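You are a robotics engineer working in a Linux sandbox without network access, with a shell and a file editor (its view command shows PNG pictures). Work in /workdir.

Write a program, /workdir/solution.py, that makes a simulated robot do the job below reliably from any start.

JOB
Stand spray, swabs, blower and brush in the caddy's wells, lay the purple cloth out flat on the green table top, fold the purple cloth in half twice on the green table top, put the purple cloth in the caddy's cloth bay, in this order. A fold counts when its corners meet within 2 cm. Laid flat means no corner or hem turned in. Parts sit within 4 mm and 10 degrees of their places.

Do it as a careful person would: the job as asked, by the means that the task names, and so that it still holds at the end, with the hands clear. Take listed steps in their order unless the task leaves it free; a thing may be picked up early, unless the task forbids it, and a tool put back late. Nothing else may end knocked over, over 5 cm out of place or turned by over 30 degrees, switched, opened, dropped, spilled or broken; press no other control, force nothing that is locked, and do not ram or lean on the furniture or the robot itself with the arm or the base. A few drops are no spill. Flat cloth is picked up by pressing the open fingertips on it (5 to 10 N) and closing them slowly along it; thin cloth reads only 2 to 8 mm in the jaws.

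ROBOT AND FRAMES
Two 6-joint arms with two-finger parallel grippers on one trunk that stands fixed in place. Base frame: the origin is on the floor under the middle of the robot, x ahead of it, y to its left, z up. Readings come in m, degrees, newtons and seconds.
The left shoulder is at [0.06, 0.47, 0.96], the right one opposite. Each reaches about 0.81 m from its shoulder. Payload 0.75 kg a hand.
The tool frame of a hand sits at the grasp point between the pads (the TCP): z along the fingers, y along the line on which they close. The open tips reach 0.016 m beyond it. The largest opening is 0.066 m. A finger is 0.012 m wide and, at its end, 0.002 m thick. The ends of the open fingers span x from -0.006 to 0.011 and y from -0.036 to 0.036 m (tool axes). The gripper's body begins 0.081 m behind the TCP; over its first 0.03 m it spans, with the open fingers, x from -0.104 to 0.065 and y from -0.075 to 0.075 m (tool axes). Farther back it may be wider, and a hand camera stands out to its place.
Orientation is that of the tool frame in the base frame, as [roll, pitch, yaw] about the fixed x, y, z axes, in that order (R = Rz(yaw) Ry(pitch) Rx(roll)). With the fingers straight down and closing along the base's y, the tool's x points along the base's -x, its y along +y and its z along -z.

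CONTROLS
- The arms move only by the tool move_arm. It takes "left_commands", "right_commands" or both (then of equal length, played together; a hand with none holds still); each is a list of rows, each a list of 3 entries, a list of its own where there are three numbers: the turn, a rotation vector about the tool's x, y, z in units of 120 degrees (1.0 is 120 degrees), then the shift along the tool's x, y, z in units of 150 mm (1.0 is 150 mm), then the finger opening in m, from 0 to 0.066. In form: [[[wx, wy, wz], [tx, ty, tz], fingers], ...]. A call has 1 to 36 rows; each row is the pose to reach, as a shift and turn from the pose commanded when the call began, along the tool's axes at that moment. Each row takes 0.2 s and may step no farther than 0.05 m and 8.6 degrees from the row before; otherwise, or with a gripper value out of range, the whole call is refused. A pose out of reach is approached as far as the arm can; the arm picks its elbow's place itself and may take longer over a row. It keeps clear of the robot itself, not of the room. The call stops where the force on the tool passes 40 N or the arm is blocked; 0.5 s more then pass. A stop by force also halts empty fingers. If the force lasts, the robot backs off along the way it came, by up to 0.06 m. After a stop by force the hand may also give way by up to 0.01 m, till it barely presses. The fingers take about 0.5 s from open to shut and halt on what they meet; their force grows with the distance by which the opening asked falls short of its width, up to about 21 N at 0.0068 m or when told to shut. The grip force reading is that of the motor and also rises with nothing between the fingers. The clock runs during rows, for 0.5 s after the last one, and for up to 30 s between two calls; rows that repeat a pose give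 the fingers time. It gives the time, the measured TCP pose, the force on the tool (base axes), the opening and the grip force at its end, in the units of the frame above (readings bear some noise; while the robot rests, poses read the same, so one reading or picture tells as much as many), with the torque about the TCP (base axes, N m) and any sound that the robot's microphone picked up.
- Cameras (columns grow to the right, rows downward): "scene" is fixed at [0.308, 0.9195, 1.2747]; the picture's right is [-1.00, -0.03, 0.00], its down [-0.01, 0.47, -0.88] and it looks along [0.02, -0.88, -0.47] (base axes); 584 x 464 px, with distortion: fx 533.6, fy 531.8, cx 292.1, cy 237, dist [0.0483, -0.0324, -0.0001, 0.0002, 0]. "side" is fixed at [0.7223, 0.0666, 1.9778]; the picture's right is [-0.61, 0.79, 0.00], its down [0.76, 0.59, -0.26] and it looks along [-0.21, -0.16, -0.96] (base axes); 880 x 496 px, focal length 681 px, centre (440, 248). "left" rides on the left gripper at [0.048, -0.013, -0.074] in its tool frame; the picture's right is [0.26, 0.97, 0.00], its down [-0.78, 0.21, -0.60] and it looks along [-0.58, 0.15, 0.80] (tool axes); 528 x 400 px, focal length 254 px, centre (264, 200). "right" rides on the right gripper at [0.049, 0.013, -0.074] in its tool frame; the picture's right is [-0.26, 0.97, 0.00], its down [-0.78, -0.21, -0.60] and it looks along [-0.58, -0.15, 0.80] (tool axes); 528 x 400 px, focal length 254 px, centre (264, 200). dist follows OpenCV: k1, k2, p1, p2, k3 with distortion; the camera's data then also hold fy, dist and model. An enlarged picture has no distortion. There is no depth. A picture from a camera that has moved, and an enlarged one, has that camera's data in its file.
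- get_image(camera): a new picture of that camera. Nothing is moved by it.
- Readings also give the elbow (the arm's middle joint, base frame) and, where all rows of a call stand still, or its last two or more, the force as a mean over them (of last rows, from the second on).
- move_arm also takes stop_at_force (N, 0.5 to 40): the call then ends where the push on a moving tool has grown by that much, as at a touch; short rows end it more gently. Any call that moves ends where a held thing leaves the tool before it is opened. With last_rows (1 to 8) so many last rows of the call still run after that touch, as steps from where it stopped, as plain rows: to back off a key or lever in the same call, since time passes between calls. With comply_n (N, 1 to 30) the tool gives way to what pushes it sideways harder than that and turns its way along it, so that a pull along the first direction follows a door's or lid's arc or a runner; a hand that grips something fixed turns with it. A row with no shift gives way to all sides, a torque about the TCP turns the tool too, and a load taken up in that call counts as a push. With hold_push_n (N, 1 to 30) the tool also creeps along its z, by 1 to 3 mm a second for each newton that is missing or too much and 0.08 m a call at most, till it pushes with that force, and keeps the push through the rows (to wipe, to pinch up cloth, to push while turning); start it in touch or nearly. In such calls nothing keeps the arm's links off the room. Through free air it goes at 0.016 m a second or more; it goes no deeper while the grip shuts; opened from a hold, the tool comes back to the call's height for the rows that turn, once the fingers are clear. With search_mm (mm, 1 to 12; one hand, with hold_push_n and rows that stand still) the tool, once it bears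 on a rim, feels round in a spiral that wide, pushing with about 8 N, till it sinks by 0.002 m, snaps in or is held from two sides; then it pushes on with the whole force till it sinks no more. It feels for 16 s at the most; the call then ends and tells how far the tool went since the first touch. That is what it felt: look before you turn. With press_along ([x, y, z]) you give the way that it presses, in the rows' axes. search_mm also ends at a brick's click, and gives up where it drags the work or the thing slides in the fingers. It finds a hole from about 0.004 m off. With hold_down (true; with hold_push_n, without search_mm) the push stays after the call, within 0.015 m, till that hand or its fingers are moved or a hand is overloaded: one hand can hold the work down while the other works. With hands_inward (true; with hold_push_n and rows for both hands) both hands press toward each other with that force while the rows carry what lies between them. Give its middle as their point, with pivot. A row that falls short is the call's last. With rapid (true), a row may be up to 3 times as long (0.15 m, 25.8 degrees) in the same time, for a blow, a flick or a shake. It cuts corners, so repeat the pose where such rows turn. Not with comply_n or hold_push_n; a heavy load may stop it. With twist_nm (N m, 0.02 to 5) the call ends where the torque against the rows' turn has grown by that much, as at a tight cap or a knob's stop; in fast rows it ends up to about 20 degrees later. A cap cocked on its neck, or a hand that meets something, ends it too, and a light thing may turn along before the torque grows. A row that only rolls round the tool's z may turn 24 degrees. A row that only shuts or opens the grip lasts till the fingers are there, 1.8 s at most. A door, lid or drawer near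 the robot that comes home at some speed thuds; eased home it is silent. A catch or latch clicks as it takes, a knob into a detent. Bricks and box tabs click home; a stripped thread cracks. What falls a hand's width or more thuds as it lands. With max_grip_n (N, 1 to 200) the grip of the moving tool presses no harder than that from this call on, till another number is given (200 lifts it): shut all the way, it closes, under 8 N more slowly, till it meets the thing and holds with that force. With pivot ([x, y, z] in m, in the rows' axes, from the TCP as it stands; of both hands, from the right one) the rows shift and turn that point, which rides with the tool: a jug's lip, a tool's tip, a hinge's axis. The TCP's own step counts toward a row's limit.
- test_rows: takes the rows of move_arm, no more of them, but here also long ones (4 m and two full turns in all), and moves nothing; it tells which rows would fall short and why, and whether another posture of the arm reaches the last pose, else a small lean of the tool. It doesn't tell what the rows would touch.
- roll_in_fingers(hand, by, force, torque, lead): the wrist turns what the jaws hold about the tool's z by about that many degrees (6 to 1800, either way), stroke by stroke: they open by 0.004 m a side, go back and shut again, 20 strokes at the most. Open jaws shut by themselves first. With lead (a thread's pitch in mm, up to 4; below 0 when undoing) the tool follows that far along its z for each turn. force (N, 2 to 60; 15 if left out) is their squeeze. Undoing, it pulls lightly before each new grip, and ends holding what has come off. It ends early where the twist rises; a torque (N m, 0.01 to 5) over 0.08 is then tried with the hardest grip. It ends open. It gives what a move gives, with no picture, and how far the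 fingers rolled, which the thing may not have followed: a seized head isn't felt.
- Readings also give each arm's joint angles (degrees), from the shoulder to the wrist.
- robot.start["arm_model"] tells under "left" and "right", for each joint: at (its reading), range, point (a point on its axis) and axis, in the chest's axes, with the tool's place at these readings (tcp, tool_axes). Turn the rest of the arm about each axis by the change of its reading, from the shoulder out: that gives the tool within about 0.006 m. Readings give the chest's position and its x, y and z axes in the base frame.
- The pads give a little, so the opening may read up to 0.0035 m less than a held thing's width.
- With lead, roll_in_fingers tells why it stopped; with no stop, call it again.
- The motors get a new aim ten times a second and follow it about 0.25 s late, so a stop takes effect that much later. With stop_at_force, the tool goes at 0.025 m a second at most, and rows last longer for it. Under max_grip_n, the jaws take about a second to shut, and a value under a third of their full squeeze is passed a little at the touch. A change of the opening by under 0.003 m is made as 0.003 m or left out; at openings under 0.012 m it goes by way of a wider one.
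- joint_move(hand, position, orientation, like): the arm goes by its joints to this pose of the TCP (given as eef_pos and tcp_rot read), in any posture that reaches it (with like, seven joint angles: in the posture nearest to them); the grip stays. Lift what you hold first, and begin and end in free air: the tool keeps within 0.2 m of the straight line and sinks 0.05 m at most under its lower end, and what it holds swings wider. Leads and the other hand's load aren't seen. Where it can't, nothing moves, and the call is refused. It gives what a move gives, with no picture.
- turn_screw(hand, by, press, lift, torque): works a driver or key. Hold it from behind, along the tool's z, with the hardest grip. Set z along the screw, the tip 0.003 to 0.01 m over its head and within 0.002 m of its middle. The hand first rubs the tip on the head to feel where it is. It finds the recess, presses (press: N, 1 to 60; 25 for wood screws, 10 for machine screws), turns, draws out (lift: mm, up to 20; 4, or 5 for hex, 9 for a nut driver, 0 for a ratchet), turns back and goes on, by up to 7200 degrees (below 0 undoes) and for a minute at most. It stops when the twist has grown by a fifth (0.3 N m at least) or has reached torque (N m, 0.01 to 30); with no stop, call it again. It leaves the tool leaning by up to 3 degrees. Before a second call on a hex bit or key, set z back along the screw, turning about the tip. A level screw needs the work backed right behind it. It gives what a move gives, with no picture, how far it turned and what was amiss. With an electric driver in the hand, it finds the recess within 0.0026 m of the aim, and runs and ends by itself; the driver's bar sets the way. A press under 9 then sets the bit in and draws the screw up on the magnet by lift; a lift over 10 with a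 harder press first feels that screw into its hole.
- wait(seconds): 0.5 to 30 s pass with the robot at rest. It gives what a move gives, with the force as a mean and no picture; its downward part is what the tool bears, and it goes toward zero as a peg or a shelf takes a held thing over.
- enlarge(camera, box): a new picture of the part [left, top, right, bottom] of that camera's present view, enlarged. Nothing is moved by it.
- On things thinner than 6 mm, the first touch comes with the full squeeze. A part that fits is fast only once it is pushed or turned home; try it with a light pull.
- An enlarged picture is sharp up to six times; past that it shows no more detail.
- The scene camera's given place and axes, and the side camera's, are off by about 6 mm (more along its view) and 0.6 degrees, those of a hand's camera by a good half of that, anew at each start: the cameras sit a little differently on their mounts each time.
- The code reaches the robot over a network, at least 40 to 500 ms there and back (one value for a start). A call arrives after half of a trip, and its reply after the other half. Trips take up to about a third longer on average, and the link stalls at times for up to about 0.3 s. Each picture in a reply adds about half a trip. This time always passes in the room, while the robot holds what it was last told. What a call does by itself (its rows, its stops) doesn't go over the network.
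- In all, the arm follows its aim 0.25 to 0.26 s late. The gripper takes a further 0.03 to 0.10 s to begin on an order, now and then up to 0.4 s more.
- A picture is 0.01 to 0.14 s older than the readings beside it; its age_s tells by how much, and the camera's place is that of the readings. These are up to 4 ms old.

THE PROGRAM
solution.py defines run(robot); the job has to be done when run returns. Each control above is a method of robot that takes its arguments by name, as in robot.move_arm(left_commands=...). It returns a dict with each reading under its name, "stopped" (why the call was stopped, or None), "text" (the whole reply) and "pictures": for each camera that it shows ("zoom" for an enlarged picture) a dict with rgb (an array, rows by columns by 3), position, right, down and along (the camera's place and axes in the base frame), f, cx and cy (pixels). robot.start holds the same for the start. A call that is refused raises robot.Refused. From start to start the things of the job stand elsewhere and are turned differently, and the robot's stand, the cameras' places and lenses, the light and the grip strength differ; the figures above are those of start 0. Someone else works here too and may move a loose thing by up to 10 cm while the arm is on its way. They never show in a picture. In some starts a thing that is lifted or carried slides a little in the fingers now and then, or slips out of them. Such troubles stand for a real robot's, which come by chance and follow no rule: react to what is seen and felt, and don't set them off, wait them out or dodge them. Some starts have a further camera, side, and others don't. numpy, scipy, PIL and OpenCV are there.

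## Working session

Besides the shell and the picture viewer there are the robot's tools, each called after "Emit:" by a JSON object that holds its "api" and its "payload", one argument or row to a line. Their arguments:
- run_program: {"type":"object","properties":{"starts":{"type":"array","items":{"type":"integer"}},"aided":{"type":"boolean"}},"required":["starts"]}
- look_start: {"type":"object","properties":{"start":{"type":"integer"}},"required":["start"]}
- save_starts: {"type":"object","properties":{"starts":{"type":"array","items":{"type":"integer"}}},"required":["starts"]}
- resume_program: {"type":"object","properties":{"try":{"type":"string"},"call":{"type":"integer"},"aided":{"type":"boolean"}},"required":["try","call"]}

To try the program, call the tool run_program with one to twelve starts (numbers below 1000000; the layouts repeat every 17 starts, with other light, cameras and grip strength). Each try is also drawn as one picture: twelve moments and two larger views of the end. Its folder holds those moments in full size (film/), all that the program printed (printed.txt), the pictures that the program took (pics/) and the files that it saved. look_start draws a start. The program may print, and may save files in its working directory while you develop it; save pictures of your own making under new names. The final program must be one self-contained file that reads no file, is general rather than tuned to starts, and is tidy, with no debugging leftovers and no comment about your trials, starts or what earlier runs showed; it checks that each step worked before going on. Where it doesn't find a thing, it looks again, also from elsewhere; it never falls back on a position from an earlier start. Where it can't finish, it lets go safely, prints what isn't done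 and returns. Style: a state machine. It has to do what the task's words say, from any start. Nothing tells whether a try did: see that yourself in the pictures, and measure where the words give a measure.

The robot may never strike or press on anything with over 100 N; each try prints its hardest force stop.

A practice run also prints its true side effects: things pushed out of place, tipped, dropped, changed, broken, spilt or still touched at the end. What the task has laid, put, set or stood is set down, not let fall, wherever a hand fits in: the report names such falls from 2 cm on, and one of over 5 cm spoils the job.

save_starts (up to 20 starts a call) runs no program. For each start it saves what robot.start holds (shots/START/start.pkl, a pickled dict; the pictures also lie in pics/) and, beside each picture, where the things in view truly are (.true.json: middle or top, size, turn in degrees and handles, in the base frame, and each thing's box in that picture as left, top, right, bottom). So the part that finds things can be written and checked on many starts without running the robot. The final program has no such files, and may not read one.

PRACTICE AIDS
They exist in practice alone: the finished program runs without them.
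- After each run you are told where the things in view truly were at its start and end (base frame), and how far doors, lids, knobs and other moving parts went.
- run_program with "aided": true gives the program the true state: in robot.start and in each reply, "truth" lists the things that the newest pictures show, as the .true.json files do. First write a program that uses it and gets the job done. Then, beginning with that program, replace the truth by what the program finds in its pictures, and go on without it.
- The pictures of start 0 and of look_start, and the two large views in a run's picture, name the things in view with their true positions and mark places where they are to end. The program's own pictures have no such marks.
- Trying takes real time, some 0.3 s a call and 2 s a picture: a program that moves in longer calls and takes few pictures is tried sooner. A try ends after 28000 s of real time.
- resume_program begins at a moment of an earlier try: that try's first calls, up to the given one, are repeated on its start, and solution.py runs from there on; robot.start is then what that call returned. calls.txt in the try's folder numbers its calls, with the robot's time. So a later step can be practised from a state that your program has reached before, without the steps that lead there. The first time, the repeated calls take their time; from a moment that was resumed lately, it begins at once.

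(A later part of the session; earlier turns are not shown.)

View /workdir/dev/m.png

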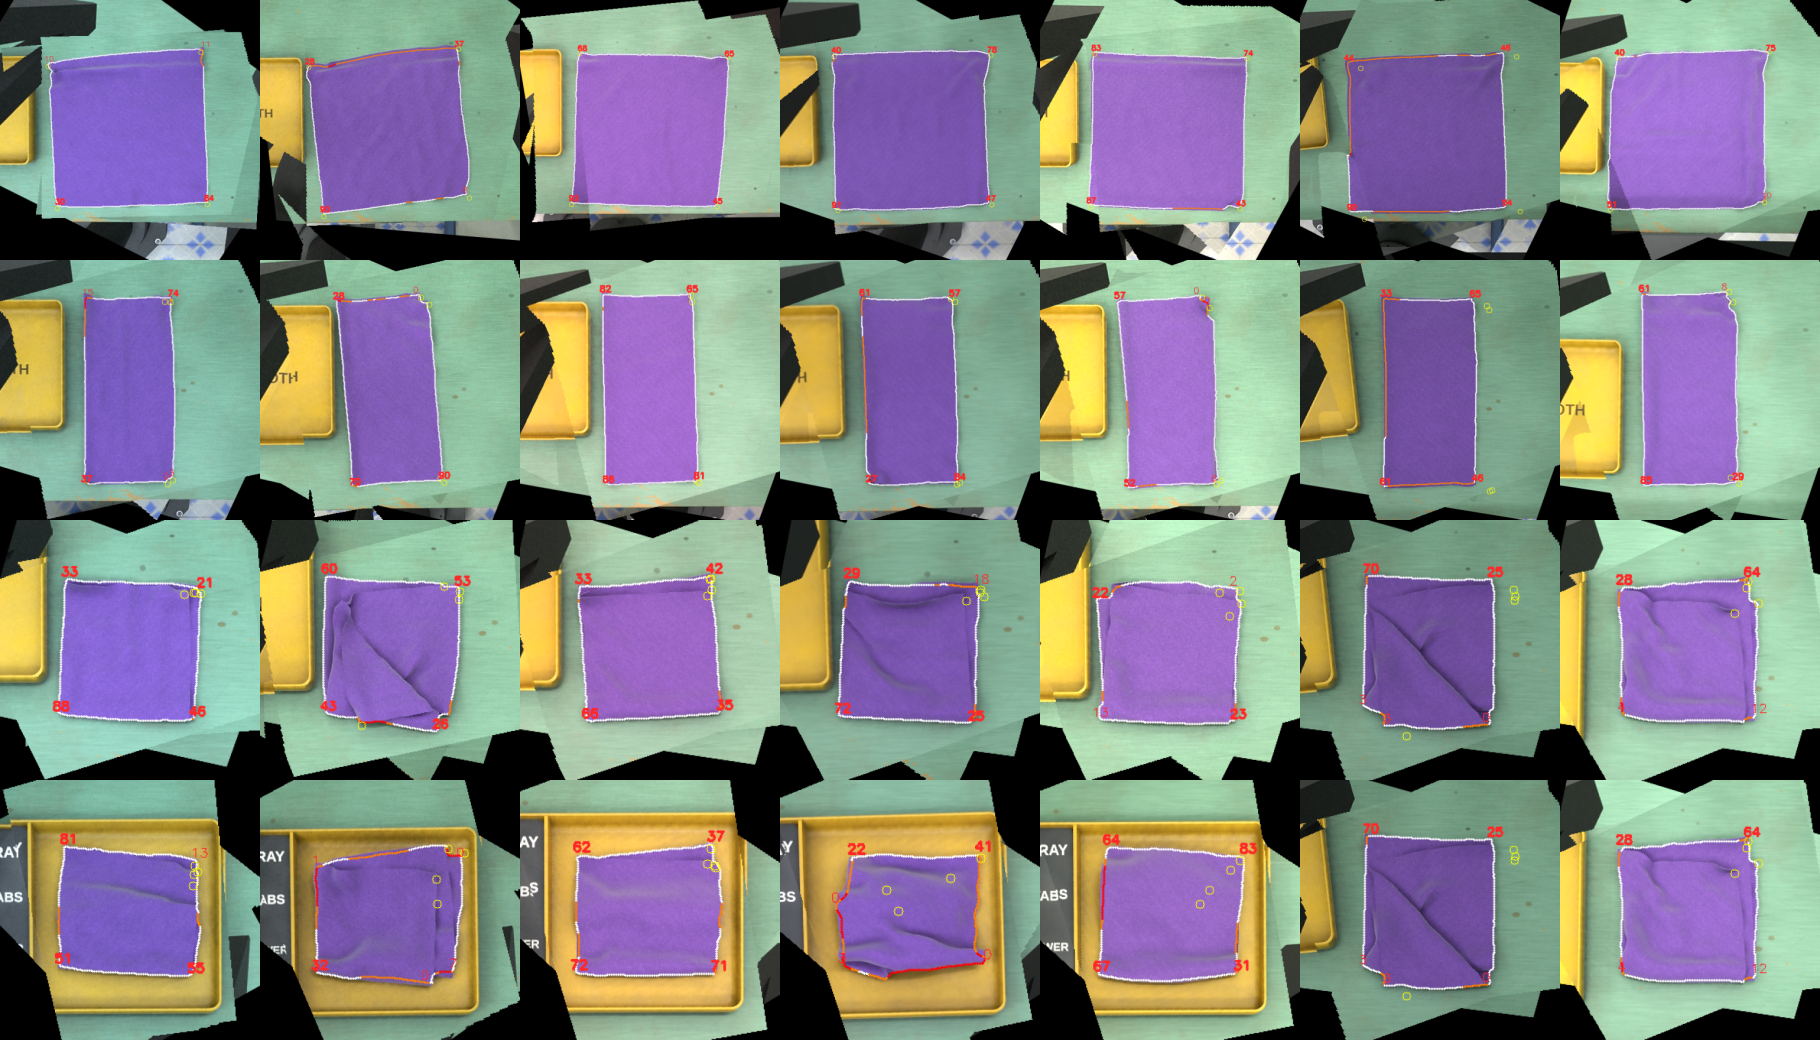

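```bash
cd /workdir && wc -l src/*.py && cat src/a_core.py
```

```text
   439 src/a_core.py
   230 src/b_caddy.py
   276 src/b_things.py
   193 src/c_survey.py
   360 src/d_stock.py
   128 src/dev.py
   245 src/e_clothsight.py
   387 src/f_cloth.py
   227 src/g_spread.py
   199 src/h_fold.py
   197 src/z_job.py
  2881 total
"""Stands four things in a caddy's wells, then spreads a cloth, folds it twice and puts it in the caddy's bay.

The hands' cameras do the seeing. Pictures of the caddy first tell how far off the arms' readings are;
after that, places are in the base frame, in metres and degrees. The class Job is the state machine.
"""
import collections
import contextlib
import copy
import functools
import itertools
import re

import cv2
import numpy as np
from scipy import ndimage
from scipy.optimize import least_squares, minimize
from scipy.spatial.transform import Rotation

UP = np.array([0.0, 0.0, 1.0])
FINGERS_DOWN = np.diag([-1.0, 1.0, -1.0])
OPEN = 0.066
TIP = np.array([0.003, 0.0, 0.016])     # midway between the fingertips, tool frame
HANDS = ("left", "right")


class Trouble(Exception):
    """A step did not work."""


class GiveUp(Exception):
    """The job cannot be finished."""


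# ------------------------------------------------------------------ geometry

def unit(v):
    v = np.asarray(v, float)
    return v / max(np.linalg.norm(v), 1e-12)


def norm(v):
    return float(np.linalg.norm(v))


def at(xy, z):
    return np.array([xy[0], xy[1], z], float)


def heading(v):
    return float(np.degrees(np.arctan2(v[1], v[0])))


def direction(degrees):
    return np.array([np.cos(np.radians(degrees)), np.sin(np.radians(degrees))])


def wrap(degrees, period=360.0):
    return (degrees + period / 2) % period - period / 2


def turn(rotvec):
    return cv2.Rodrigues(np.asarray(rotvec, float).reshape(3))[0]


def rotvec_of(matrix):
    return Rotation.from_matrix(matrix).as_rotvec()


def swing(a, b):
    """The least turn that takes direction a to direction b."""
    return turn(unit(np.cross(a, b)) * np.arccos(np.clip(unit(a) @ unit(b), -1, 1)))


def spin(degrees):
    return turn(UP * np.radians(degrees))


def hand_axes(yaw, lean=0.0, toward=None):
    """Fingers down, the camera facing `yaw`; then the fingers lean by `lean` toward a heading."""
    way = direction(yaw if toward is None else toward)
    return turn(np.radians(lean) * np.array([way[1], -way[0], 0.0])) @ spin(yaw) @ FINGERS_DOWN


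def lean_and_yaw(axes):
    """Splits a hand's orientation into its lean (a level rotation vector) and its yaw."""
    lean = unit(np.cross(-UP, axes[:, 2])) * np.arccos(np.clip(-axes[2, 2], -1, 1))
    return lean, heading((turn(-lean) @ axes @ FINGERS_DOWN)[:, 0])


def steeper(axes, most):
    """The axes, leaning by no more than so many degrees."""
    lean, yaw = lean_and_yaw(axes)
    return turn(unit(lean) * min(norm(lean), np.radians(most))) @ hand_axes(yaw)


class Pose:
    def __init__(self, p, R):
        self.p, self.R = np.array(p, float), np.array(R, float)

    def __matmul__(self, other):
        return Pose(self.p + self.R @ other.p, self.R @ other.R)

    def inverse(self):
        return Pose(-self.R.T @ self.p, self.R.T)

    def point(self, local):
        return self.p + np.asarray(local) @ self.R.T

    def local(self, point):
        return (np.asarray(point) - self.p) @ self.R

    def shifted(self, by):
        return Pose(self.p + by, self.R)

    @property
    def tip(self):
        return self.point(TIP)


def tip_pose(tip, axes):
    return Pose(np.asarray(tip) - axes @ TIP, axes)


class View:
    """A picture with the pose of the camera that took it."""

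    def __init__(self, picture):
        self.rgb = np.asarray(picture["rgb"])
        u, _, v = np.linalg.svd(np.array([picture[k] for k in ("right", "down", "along")], float).T)
        self.pose = Pose(picture["position"], u @ v)
        self.f = float(picture["f"])
        self.centre = np.array([picture["cx"], picture["cy"]]) - 0.5
        self.hidden = np.zeros(self.rgb.shape[:2], bool)
        self.paints = None

    def placed(self, pose):
        other = copy.copy(self)
        other.pose = pose
        return other

    def nudged(self, x):
        return self.placed(Pose(self.pose.p + x[:3], turn(x[3:6]) @ self.pose.R))

    def project(self, points):
        d = self.pose.local(points)
        return self.centre + self.f * d[..., :2] / np.maximum(d[..., 2:], 1e-3)

    def rays(self, pixels):
        d = (np.asarray(pixels, float) - self.centre) / self.f
        return np.concatenate([d, np.ones(d.shape[:-1] + (1,))], -1) @ self.pose.R.T

    def on_plane(self, pixels, z):
        d = self.rays(pixels)
        return self.pose.p + d * (z - self.pose.p[2]) / np.minimum(d[..., 2:], -1e-3)

    def sample(self, image, points, outside=0.0):
        q = np.clip(self.project(points), -1e4, 1e4).astype(np.float32)
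        return cv2.remap(np.asarray(image, np.float32), q[..., 0], q[..., 1], cv2.INTER_LINEAR,
                         borderValue=outside)


def shares(rgb, blur=0.8):
    """The red, green and blue share of every pixel, and its brightness."""
    f = cv2.GaussianBlur(rgb.astype(np.float32), (0, 0), blur)
    total = f.sum(2) + 9
    return (f[..., 0] + 3) / total, (f[..., 1] + 3) / total, (f[..., 2] + 3) / total, f.max(2)


def is_green(rgb):
    r, g, b, _ = shares(rgb)
    return (g - r > 0.035) & (g - b > 0.015)


def is_yellow(rgb):
    r, g, b, _ = shares(rgb)
    return (r - b > 0.16) & (g > 0.6 * r) & (r > g) & (g - b > 0.1)


class Probes:
    """Short lines in a picture, across the points of a model's outline."""

    def __init__(self, view, points, tangents, inward, reach):
        self.q = view.project(points)
        self.t = view.project(points + 1e-4 * tangents) - self.q
        self.t /= np.maximum(np.linalg.norm(self.t, axis=1, keepdims=True), 1e-9)
        n = np.c_[-self.t[:, 1], self.t[:, 0]]
        self.normals = n * np.sign(((view.project(points + 1e-4 * inward) - self.q) * n).sum(1))[:, None]
        self.s = np.arange(-reach - 2, reach + 2.01, 0.5)
        self.free = self.read(np.float32(view.hidden), 0, 1).max(1) == 0

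    def read(self, image, aside=0, outside=0, way=cv2.INTER_LINEAR):
        where = (self.q + aside * self.t)[:, None] + self.s[:, None] * self.normals[:, None]
        where = np.clip(where, -1e4, 1e4).astype(np.float32)
        return cv2.remap(image, where[..., 0], where[..., 1], way, borderValue=outside)

    def slope(self, image):
        """How the image rises inward along each line, per pixel."""
        profile = sum(self.read(image, aside) for aside in (-1, 0, 1)) / 3
        return 2 * ndimage.gaussian_filter1d(profile, 1.4, axis=1, order=1)

    def edges(self, strength, least, weight=1.0):
        """Which lines have a peak of strength, and the pixels of these peaks."""
        k, i = np.arange(len(self.q)), np.clip(3 + (strength * weight)[:, 3:-3].argmax(1), 4, len(self.s) - 5)
        a, b, c = strength[k, i - 1], strength[k, i], strength[k, i + 1]
        offset = self.s[i] + 0.5 * np.clip(0.5 * (a - c) / np.minimum(a - 2 * b + c, -1e-6), -1, 1)
        return self.free & (b > least) & (b >= a) & (b >= c), self.q + offset[:, None] * self.normals


# ------------------------------------------------------------------ the arms

class Arm:
    """Kinematics of one arm, with the errors of its joints and of its camera's mount."""

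    LENGTH, HAND = 0.601, 0.2
    # one sigma of: six joint offsets, the give of four joints under weight, camera shift and turn
    SPREAD = np.r_[[0.025] * 6, 0.003, 0.005, 0.012, 0.012, [0.004] * 3, [0.006] * 3]

    def __init__(self, name, start):
        model = start["arm_model"][name]
        self.name = name
        self.moving = [i for i, (low, high) in enumerate(model["range"]) if high > low]
        chest = Pose(start["chest position"], np.eye(3))
        self.axes = np.array([unit(model["axis"][i]) for i in self.moving])
        self.points = chest.point([model["point"][i] for i in self.moving])
        self.rest = np.radians(model["at"])[self.moving]
        self.limits = np.radians(model["range"])[self.moving]
        u, _, v = np.linalg.svd(np.array(model["tool_axes"]).T)
        self.tool = Pose(chest.point(model["tcp"]), u @ v)
        self.shoulder = self.points[1]
        self.errors = np.zeros(len(self.SPREAD))
        self.note(start)
        self.aim = self.read
        self.pressed = False    # after pressing, the command lies some way beyond the aim
        self.opening = OPEN
        self.mount = self.read.inverse() @ View(start["pictures"][name]).pose

    def note(self, reply):
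        self.q = np.radians(reply[self.name + "_joint angles"])[self.moving]
        self.read = Pose(reply[self.name + "_eef_pos"],
                         Rotation.from_euler("xyz", reply[self.name + "_tcp_rot"], degrees=True).as_matrix())
        self.width = reply[self.name + "_gripper_width"]
        self.squeeze = reply[self.name + "_finger_force"]
        self.force = np.array(reply[self.name + "_ft_force"])

    def chain(self, q):
        """The joints' axes and points and the tool's pose at these angles."""
        R, t, axes, points = np.eye(3), np.zeros(3), [], []
        for axis, point, angle in zip(self.axes, self.points, q - self.rest):
            axes.append(R @ axis)
            points.append(R @ point + t)
            step = turn(axis * angle)
            t, R = t + R @ (point - step @ point), R @ step
        return np.array(axes), np.array(points), Pose(t, R) @ self.tool

    def weight_torques(self, q):
        axes, points, tool = self.chain(q)
        masses = [(0.8, (points[1] + points[2]) / 2, 1), (0.7, (points[2] + points[4]) / 2, 2),
                  (0.8, tool.point([0, 0, -0.12]), 4)]
        return np.array([sum(-9.81 * m * ((c[1] - p[1]) * a[0] - (c[0] - p[0]) * a[1])
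                             for m, c, last in masses if j <= last)
                         for j, (a, p) in enumerate(zip(axes, points)) if 1 <= j <= 4])

    def joint_errors(self, q, errors):
        return errors[:6] + np.r_[0, errors[6:10] * self.weight_torques(q), 0]

    def correction(self, q, errors=None):
        """The motion that takes the tool from where it is read to where it is."""
        errors = self.errors if errors is None else errors
        return self.chain(q + self.joint_errors(q, errors))[2] @ self.chain(q)[2].inverse()

    def camera(self, q, read_camera, errors=None):
        errors = self.errors if errors is None else errors
        return self.correction(q, errors) @ read_camera @ Pose(errors[10:13], turn(errors[13:16]))

    @property
    def pose(self):
        return self.correction(self.q) @ self.read

    def bearing(self, point):
        return heading(np.asarray(point)[:2] - self.shoulder[:2])

    def solve(self, pose, seed=None):
        """The joint readings at which the tool truly has this pose, or None."""
        if seed is None:
            q = self.rest.copy()
            q[0] += np.radians(wrap(self.bearing(pose.p) - self.bearing(self.tool.p))) * self.axes[0, 2]
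            yaw = wrap(lean_and_yaw(pose.R)[1] - self.bearing(pose.p))
            q[5] = np.radians(yaw) * np.sign(self.axes[5, 2])
        else:
            q = seed + self.joint_errors(seed, self.errors)
        for _ in range(40):
            axes, points, tool = self.chain(q)
            miss = np.r_[pose.p - tool.p, 0.2 * rotvec_of(pose.R @ tool.R.T)]
            if norm(miss) < 2e-5:
                return q - self.joint_errors(q, self.errors)
            jacobian = np.c_[np.cross(axes, tool.p - points), 0.2 * axes].T
            step = np.linalg.solve(jacobian.T @ jacobian + 2e-5 * np.eye(6), jacobian.T @ miss)
            q = q + step * min(1.0, 0.4 / norm(step))
        return None

    def spans(self, pose):
        return norm(pose.point([0, 0, -self.HAND]) - self.shoulder) <= self.LENGTH

    def posture(self, pose, margin):
        """The joint readings for a pose if they keep so many degrees from their stops, else None."""
        q = self.solve(pose) if self.spans(pose) else None
        slack = np.radians(margin)
        return q if q is not None and np.all((q > self.limits[:, 0] + slack) & (q < self.limits[:, 1] - slack)) else None

    def between(self, a, b, share):
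        """The pose part of the way from a to b; the wrist never turns through its stops."""
        (lean_a, yaw_a), (lean_b, yaw_b) = lean_and_yaw(a.R), lean_and_yaw(b.R)
        yaw_a = self.bearing(a.p) + wrap(yaw_a - self.bearing(a.p))
        yaw_b = self.bearing(b.p) + wrap(yaw_b - self.bearing(b.p))
        R = turn(lean_a + share * (lean_b - lean_a)) @ spin(yaw_a + share * (yaw_b - yaw_a)) @ FINGERS_DOWN
        return self.drawn_in(tip_pose(a.tip + share * (b.tip - a.tip), R))

    def drawn_in(self, pose):
        """The pose, or the nearest one at the same height that the arm is long enough for."""
        wrist = pose.point([0, 0, -self.HAND]) - self.shoulder
        spare = np.sqrt(max(self.LENGTH ** 2 - wrist[2] ** 2, 0.01)) - norm(wrist[:2])
        return pose.shifted(at(min(spare, 0) * unit(wrist[:2]), 0))

    def steps_needed(self, a, b, step, degrees):
        marks = [self.between(a, b, s).R for s in np.linspace(0, 1, 5)]
        angle = 4 * max(np.degrees(norm(rotvec_of(m.T @ n))) for m, n in zip(marks, marks[1:]))
        return int(np.ceil(max(norm(b.p - a.p) / step, angle / degrees, 1e-6)))


class Rig:
    """Moves the hands and takes pictures, in true coordinates."""

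    def __init__(self, robot):
        self.robot, self.start = robot, robot.start
        self.arms = {name: Arm(name, robot.start) for name in HANDS}
        self.reply = robot.start

    def note(self, reply):
        self.reply = reply
        for arm in self.arms.values():
            arm.note(reply)
        return reply

    def send(self, rows, **options):
        """One call. rows: for each hand a list of (pose as read, finger opening). Returns why it stopped, if it did."""
        commands = {}
        for name, line in rows.items():
            aim = self.arms[name].aim
            commands[name + "_commands"] = [
                [(np.degrees(rotvec_of(aim.R.T @ pose.R)) / 120).tolist(), (aim.local(pose.p) / 0.15).tolist(),
                 float(np.clip(opening, 0, OPEN))] for pose, opening in line]
        try:
            reply = self.note(self.robot.move_arm(**commands, **options))
        except self.robot.Refused as refusal:
            raise Trouble(f"a move was refused ({refusal})")
        stopped = reply["stopped"]
        for name, line in rows.items():
            arm = self.arms[name]
            arm.aim, arm.opening = line[-1]
            arm.pressed |= "hold_push_n" in options
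            if not stopped and not arm.pressed and norm(arm.read.p - arm.aim.p) > 0.045:
                stopped = f"the {name} hand fell short"
                DEV.show("   !! short", arm.read.p, arm.aim.p, reply["text"][:300])  # DEV
        for name in rows if stopped else ():
            self.arms[name].aim = self.arms[name].read
        return stopped

    def follow(self, paths, step=0.04, openings=None, rest=0, **options):
        """Takes the hands through their waypoints together. Returns why it stopped, if it did."""
        pace = 3 if options.get("rapid") else 1
        here = {name: self.aimed(name) for name in paths}
        seeds = {name: self.arms[name].q for name in paths}
        marks = [{name: self.arms[name].aim for name in paths}]
        for leg in zip(*paths.values()):
            goals = dict(zip(paths, leg))
            count = max(self.arms[n].steps_needed(here[n], goals[n], step, 7.5 * pace) for n in paths)
            for i in range(1, count + 1):
                for name in paths:
                    arm = self.arms[name]
                    seeds[name] = arm.solve(arm.between(here[name], goals[name], i / count), seeds[name])
                    if seeds[name] is None or abs(seeds[name][5]) > arm.limits[5, 1]:
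                        raise Trouble(f"the {name} hand's way leads out of its reach")
                poses = {name: self.arms[name].chain(seeds[name])[2] for name in paths}
                marks += self.short_steps(marks[-1], poses, pace)
            here = goals
        marks = marks[1:] + marks[-1:] * rest
        for first in range(0, len(marks), 36):
            stopped = self.send({name: [(mark[name], (openings or {}).get(name, self.arms[name].opening))
                                        for mark in marks[first:first + 36]] for name in paths}, **options)
            if stopped:
                return stopped
        for arm in map(self.arms.get, paths):
            if arm.pressed:
                arm.aim, arm.pressed = arm.read, False
        return None

    @staticmethod
    def short_steps(a, b, pace):
        """Rows from the poses a to the poses b, none longer than a row may be."""
        turns = {name: rotvec_of(b[name].R @ a[name].R.T) for name in a}
        count = 1 + int(max(max(norm(b[n].p - a[n].p) / 0.049, norm(turns[n]) / 0.148) for n in a) / pace)
        return [{name: Pose(a[name].p + share * (b[name].p - a[name].p), turn(share * turns[name]) @ a[name].R)
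                 for name in a} for share in np.arange(1, count + 1) / count]

    def aimed(self, name):
        arm = self.arms[name]
        return arm.correction(arm.q) @ arm.aim

    def go(self, name, *poses, opening=None, **options):
        return self.follow({name: poses}, openings=None if opening is None else {name: opening}, **options)

    def settle(self, name, pose, within=0.002, tries=3):
        """Corrects the hand until it rests at the pose."""
        arm = self.arms[name]
        for _ in range(tries):
            if norm(arm.pose.tip - pose.tip) < within and norm(rotvec_of(arm.pose.R.T @ pose.R)) < 0.012:
                break
            arm.aim = arm.read
            self.go(name, pose)

    def set_fingers(self, openings, rows=1, **options):
        """Moves only the fingers, evenly over so many rows."""
        lines = {}
        for name, opening in openings.items():
            arm = self.arms[name]
            lines[name] = [(arm.aim, w) for w in np.linspace(arm.opening, opening, rows + 1)[1:]]
        return self.send(lines, **options)

    def look(self, camera, box=None):
        if box is None:
            view = View(self.robot.get_image(camera=camera)["pictures"][camera])
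        else:
            view = View(self.robot.enlarge(camera=camera, box=[int(v) for v in box])["pictures"]["zoom"])
        if camera in self.arms:
            arm = self.arms[camera]
            view.arm, view.q, view.read, view.width = arm, arm.q, view.pose, arm.width
            view.pose = arm.camera(arm.q, view.read)
            view.hand = view.pose @ (arm.mount @ Pose(arm.errors[10:13], turn(arm.errors[13:16]))).inverse()
        return view
```

```bash
cd /workdir && cat src/e_clothsight.py
```

```text
# ------------------------------------------------------------------ seeing the cloth

CLOTH_Z = TABLE_Z + 0.002
CLOTH_SIDE = 0.31


def purpleness(view):
    """Near 1 on the cloth, 0 off it, passing through one half at its edge."""
    r, g, b, _ = shares(view.rgb * (view.balance / view.balance.mean()), 0.6)
    near = ndimage.binary_dilation(ndimage.binary_opening((b - g > 0.05) & (r - g > 0.015)), iterations=4)
    return np.clip(0.5 + ((r + b) / 2 - g - 0.01) / 0.08, 0, 1) * near


class Corner:
    """A point of the cloth's outline that sticks out."""

    def __init__(self, tip, inward, quality):
        self.tip, self.inward, self.quality = tip, inward, quality

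    @property
    def hems(self):
        return [direction(heading(self.inward) + side) for side in (-45, 45)]


class Footprint:
    """Where the cloth lies: the part of a level plane that no view shows bare."""

    def __init__(self, views, middle, half, cell=0.001, z=CLOTH_Z):
        self.views, self.cell, self.origin, self.z = views, cell, np.asarray(middle)[:2] - half, z
        steps = np.arange(int(2 * half / cell)) * cell
        grid = np.stack(np.broadcast_arrays(self.origin[0] + steps[None], self.origin[1] + steps[:, None], z), -1)
        self.layers = np.array([view.sample(purpleness(view), grid) for view in views])
        self.seen = np.array([view.sample(~view.hidden, grid) > 0.99 for view in views])
        self.pictures = [view.sample(view.rgb, grid) for view in views]
        self.known = self.seen.any(0)
        level = np.where(self.seen, self.layers, 1).min(0) * self.known
        labels, count = ndimage.label(ndimage.binary_closing(level > 0.5, iterations=2))
        sizes = np.bincount(labels.ravel())[1:]
        self.mask = ndimage.binary_fill_holes(labels == 1 + sizes.argmax()) if count else labels > 0
        self.area = self.mask.sum() * cell ** 2
        self.found = self.area > 3e-4
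        if self.found:
            contour = max(cv2.findContours(np.uint8(self.mask), cv2.RETR_EXTERNAL, cv2.CHAIN_APPROX_NONE)[0], key=len)
            self.outline = self.evenly(self.origin + contour[:, 0] * cell)
            self.middle = self.origin + np.array(ndimage.center_of_mass(self.mask))[::-1] * cell

    def registered_views(self):
        """The views, each shifted by the few millimetres that make it agree with the others on a flat outline."""
        widths, seen = self.margins
        shared = seen.all(0)
        if shared.mean() < 0.5:
            return self.views
        views = []
        for view, own in zip(self.views, widths[:, shared] - widths[:, shared].mean(0)):
            shift = least_squares(lambda d: self.normals[shared] @ d - own, [0, 0], loss="cauchy", f_scale=0.001).x
            views.append(view.placed(view.pose.shifted(at(-np.clip(shift, -0.005, 0.005), 0))))
        return views

    @staticmethod
    def evenly(points):
        """The closed line again, counter-clockwise, with a point every millimetre."""
        points = ndimage.gaussian_filter1d(points, 1.0, axis=0, mode="wrap")
        if cv2.contourArea(np.float32(points), True) < 0:
            points = points[::-1]
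        points = np.r_[points, points[:1]]
        length = np.r_[0, np.cumsum(np.linalg.norm(np.diff(points, axis=0), axis=1))]
        marks = np.arange(0, length[-1], 0.001)
        return np.c_[np.interp(marks, length, points[:, 0]), np.interp(marks, length, points[:, 1])]

    def read(self, image, points):
        cells = (np.asarray(points, float) - self.origin) / self.cell
        return ndimage.map_coordinates(np.asarray(image, np.float32), [cells[..., 1], cells[..., 0]], order=1)

    @property
    def unseen(self):
        """The points of the outline beyond which nothing was seen."""
        return self.outline[self.read(ndimage.binary_erosion(self.known, iterations=3), self.outline) < 0.5]

    def normals(self):
        along = np.roll(self.outline, -5, 0) - np.roll(self.outline, 5, 0)
        return np.c_[along[:, 1], -along[:, 0]] / np.maximum(np.linalg.norm(along, axis=1, keepdims=True), 1e-9)

    def rim(self, by):
        """Points, a centimetre apart, that lie so far outside the outline."""
        return self.outline[::10] + by * self.normals[::10]

    def margins(self):
        """For each view and each point of the outline: how far out the cloth shows, and whether that was seen."""
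        strips = self.outline[:, None] + np.arange(-0.003, 0.015, 0.001)[:, None] * self.normals[:, None]
        return (np.array([self.read(layer, strips).sum(1) * 0.001 for layer in self.layers]),
                np.array([self.read(seen, strips).min(1) > 0.5 for seen in self.seen]))

    def blur(self):
        """For each point of the outline, how far the views disagree on it. They agree only at the table's level."""
        widths, seen = self.margins
        spread = np.where(seen, widths, 0).max(0) - np.where(seen, widths, 1).min(0)
        return ndimage.median_filter(np.maximum(spread, 0), 9, mode="wrap")

    def inside(self, point, depth):
        """The place nearest to a point that lies so deep within the outline, or as deep as any."""
        depths = ndimage.distance_transform_edt(self.mask) * self.cell
        places = self.origin + np.argwhere(depths >= min(depth, 0.8 * depths.max()))[:, ::-1] * self.cell
        return places[np.linalg.norm(places - point, axis=1).argmin()]

    def index(self, point):
        return int(np.linalg.norm(self.outline - point, axis=1).argmin())

    def extreme(self, facing, within=0.02):
        """The point that sticks out farthest toward a heading, or a likely true corner near it."""
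        i = int((self.outline @ direction(facing)).argmax())
        tip = self.outline[i]
        near = [corner for corner in self.corners if norm(corner.tip - tip) < (within if corner.quality > 0.1 else 0.02)]
        blunt = Corner(tip, unit(self.outline.take([i - 30, i + 30], 0, mode="wrap").mean(0) - tip), 0.0)
        return max(near, key=lambda corner: corner.quality - 5 * norm(corner.tip - tip), default=blunt)

    def between(self, a, b):
        """The likeliest true corner to the left of the way from one corner to another."""
        aside = heading(b.tip - a.tip) + 90
        likely = (corner for corner in self.corners
                  if corner.quality > 0.1 and (corner.tip - a.tip) @ direction(aside) > 0.03 and norm(corner.tip - b.tip) > 0.1)
        return next(likely, None) or self.extreme(aside)

    def corners(self, leg=22):
        """The points that stick out, the likeliest true corner first."""
        line, count = self.outline, len(self.outline)
        before, after = line - np.roll(line, 12, 0), np.roll(line, -12, 0) - line
        bend = np.arctan2(before[:, 0] * after[:, 1] - before[:, 1] * after[:, 0], (before * after).sum(1))
        peaks = np.nonzero((bend > 0.7) & (bend == ndimage.maximum_filter1d(bend, 21, mode="wrap")))[0]
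        corners = []
        for i in peaks:
            sides, crooked = [], 0.0
            for sign in (-1, 1):
                points = line[(i + sign * np.arange(4, leg + 1)) % count]
                way = np.linalg.svd(points - points.mean(0))[2][0]
                way *= np.sign(way @ (points[-1] - points[0]))
                crooked = max(crooked, np.std((points - points.mean(0)) @ [way[1], -way[0]]))
                sides.append((points.mean(0), way))
            (p, a), (q, b) = sides
            angle = np.degrees(np.arccos(np.clip(a @ b, -1, 1)))
            if not 30 < angle < 140:
                continue
            tip = p + a * np.linalg.solve(np.c_[a, -b], q - p)[0]
            blunt = max(np.linalg.norm(line - tip, axis=1).min() - 0.002, 0)
            faults = [(angle - 90) / 12, blunt / 0.002, crooked / 0.0012,
                      self.raised(tip, a, b) / 0.004, self.uneven(tip, a, b) / 0.08]
            corners.append(Corner(tip, unit(a + b), np.exp(-0.5 * norm(faults) ** 2)))
        return sorted(corners, key=lambda c: -c.quality)

    def raised(self, tip, a, b):
        """How much the views disagree about a corner's two edges: they agree only at the table's level."""
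        worst = 0.0
        for along, other in ((a, b), (b, a)):
            out = -unit(other - along * (other @ along))
            strip = tip + np.arange(0.002, 0.02, 0.002)[:, None, None] * along + np.arange(-0.003, 0.015, 0.001)[:, None] * out
            widths = [self.read(layer, strip).sum(1).mean() * 0.001
                      for layer, seen in zip(self.layers, self.seen) if self.read(seen, strip).min() > 0.5]
            if widths:
                worst = max(worst, np.ptp(widths))
        return worst

    def uneven(self, tip, a, b):
        """How much the shade varies within a corner; a single flat layer is evenly lit."""
        u, v = np.meshgrid(*[np.arange(0.004, 0.024, 0.001)] * 2)
        patch = tip + u[..., None] * a + v[..., None] * b
        shades = [self.read(cv2.GaussianBlur(picture[..., 1], (0, 0), 1.0), patch)
                  for picture, seen in zip(self.pictures, self.seen) if self.read(seen, patch).min() > 0.5]
        return float(np.median([s.std() / (s.mean() + 5) for s in shades])) if shades else 0.1


class Sheet:
    """The four-sided shape of cloth that lies open or folded. Its corners run counter-clockwise."""

    ROUND = 0.0105      # how much a corner may lack without being turned in

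    def __init__(self, cloth):
        angle = cv2.minAreaRect(np.float32(cloth.outline))[2]
        lines = [self.hem(cloth, angle + 90 * k) for k in range(4)]
        self.corners = np.array([np.linalg.solve([a[0], b[0]], [a[1], b[1]]) for a, b in zip(lines[-1:] + lines, lines)])
        self.sides = np.linalg.norm(np.roll(self.corners, -1, 0) - self.corners, axis=1)
        self.area, self.fill = cloth.area, cloth.area / cv2.contourArea(np.float32(self.corners))
        self.outline, self.normals = cloth.outline, cloth.normals
        # how much is missing at each corner, and how far it stands up
        self.lacks = np.array([((cloth.outline - tip) @ unit(self.middle - tip)).min() for tip in self.corners])
        self.raised = np.array([np.sort(cloth.blur.take(cloth.index(tip) + np.arange(-25, 26), mode="wrap"))[-18]
                                for tip in self.corners])

    @staticmethod
    def hem(cloth, facing):
        """The straight side that faces about this way: its outward normal, and its offset along that."""
        points = cloth.outline[cloth.normals @ direction(facing) > 0.8]
        if len(points) < 20:
            return direction(facing), (cloth.outline @ direction(facing)).max()
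        normals = direction(facing + np.arange(-12, 12.1, 0.5)).T
        offsets = normals @ points.T
        marks = offsets.max(1)[:, None] - np.arange(0, 0.03, 0.001)
        beyond = offsets[:, None] - marks[..., None]
        support = np.exp(-0.5 * (beyond / 0.002) ** 2).sum(2) - (beyond > 0.005).sum(2)
        i, j = np.unravel_index(support.argmax(), support.shape)
        return normals[i], marks[i, j] + np.mean(beyond[i, j][abs(beyond[i, j]) < 0.004])

    @property
    def middle(self):
        return self.corners.mean(0)

    @property
    def open(self):
        """Whether it is spread to about its full size, though corners may be turned in."""
        return self.sides.min() > 0.9 * CLOTH_SIDE and self.fill > 0.92 and self.lacks.max() < 0.055

    @property
    def flat(self):
        return self.sides.min() > 0.95 * CLOTH_SIDE and self.area > 0.965 * CLOTH_SIDE ** 2 and self.lacks.max() < self.ROUND

    def folded(self, times):
        """Whether it has the size of the cloth folded in half so often; layers that don't meet make it larger."""
        sizes = np.sort([self.sides[::2].mean(), self.sides[1::2].mean()])
        excess = sizes - CLOTH_SIDE * np.array([0.5, 1 / times])
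        return self.fill > 0.9 and excess.min() > -0.025 and excess.max() < 0.025

    def side_facing(self, way):
        """The number of the side that faces most this way. Side k runs from corner k to the next."""
        return int(np.argmax([unit(self.on_side(k) - self.middle) @ way for k in range(4)]))

    def on_side(self, k, share=0.5):
        return self.corners[k % 4] + share * (self.corners[(k + 1) % 4] - self.corners[k % 4])

    def moved_onto(self, cloth, by, edge):
        """The same shape after a slide of about `by`, fitted to as much of it as lies beyond the table's edge."""
        def placed(x, points):
            return self.middle + by + x[:2] + (points - self.middle) @ spin(x[2] * 200)[:2, :2].T

        keep = np.nonzero(self.outline[:, 0] + by[0] > edge + 0.03)[0][::4]
        depth = (ndimage.distance_transform_edt(cloth.mask) - ndimage.distance_transform_edt(~cloth.mask)) * cloth.cell
        x = np.zeros(3)
        for scale in (0.01, 0.002):
            x = least_squares(lambda x: cloth.read(depth, placed(x, self.outline[keep])), x, loss="cauchy",
                              f_scale=scale, diff_step=None, jac="3-point", x_scale=0.01).x
        other = copy.copy(self)
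        other.corners, other.outline = placed(x, self.corners), placed(x, self.outline)
        other.misfit = np.percentile(abs(cloth.read(depth, other.outline[keep])), 85)
        return other
```

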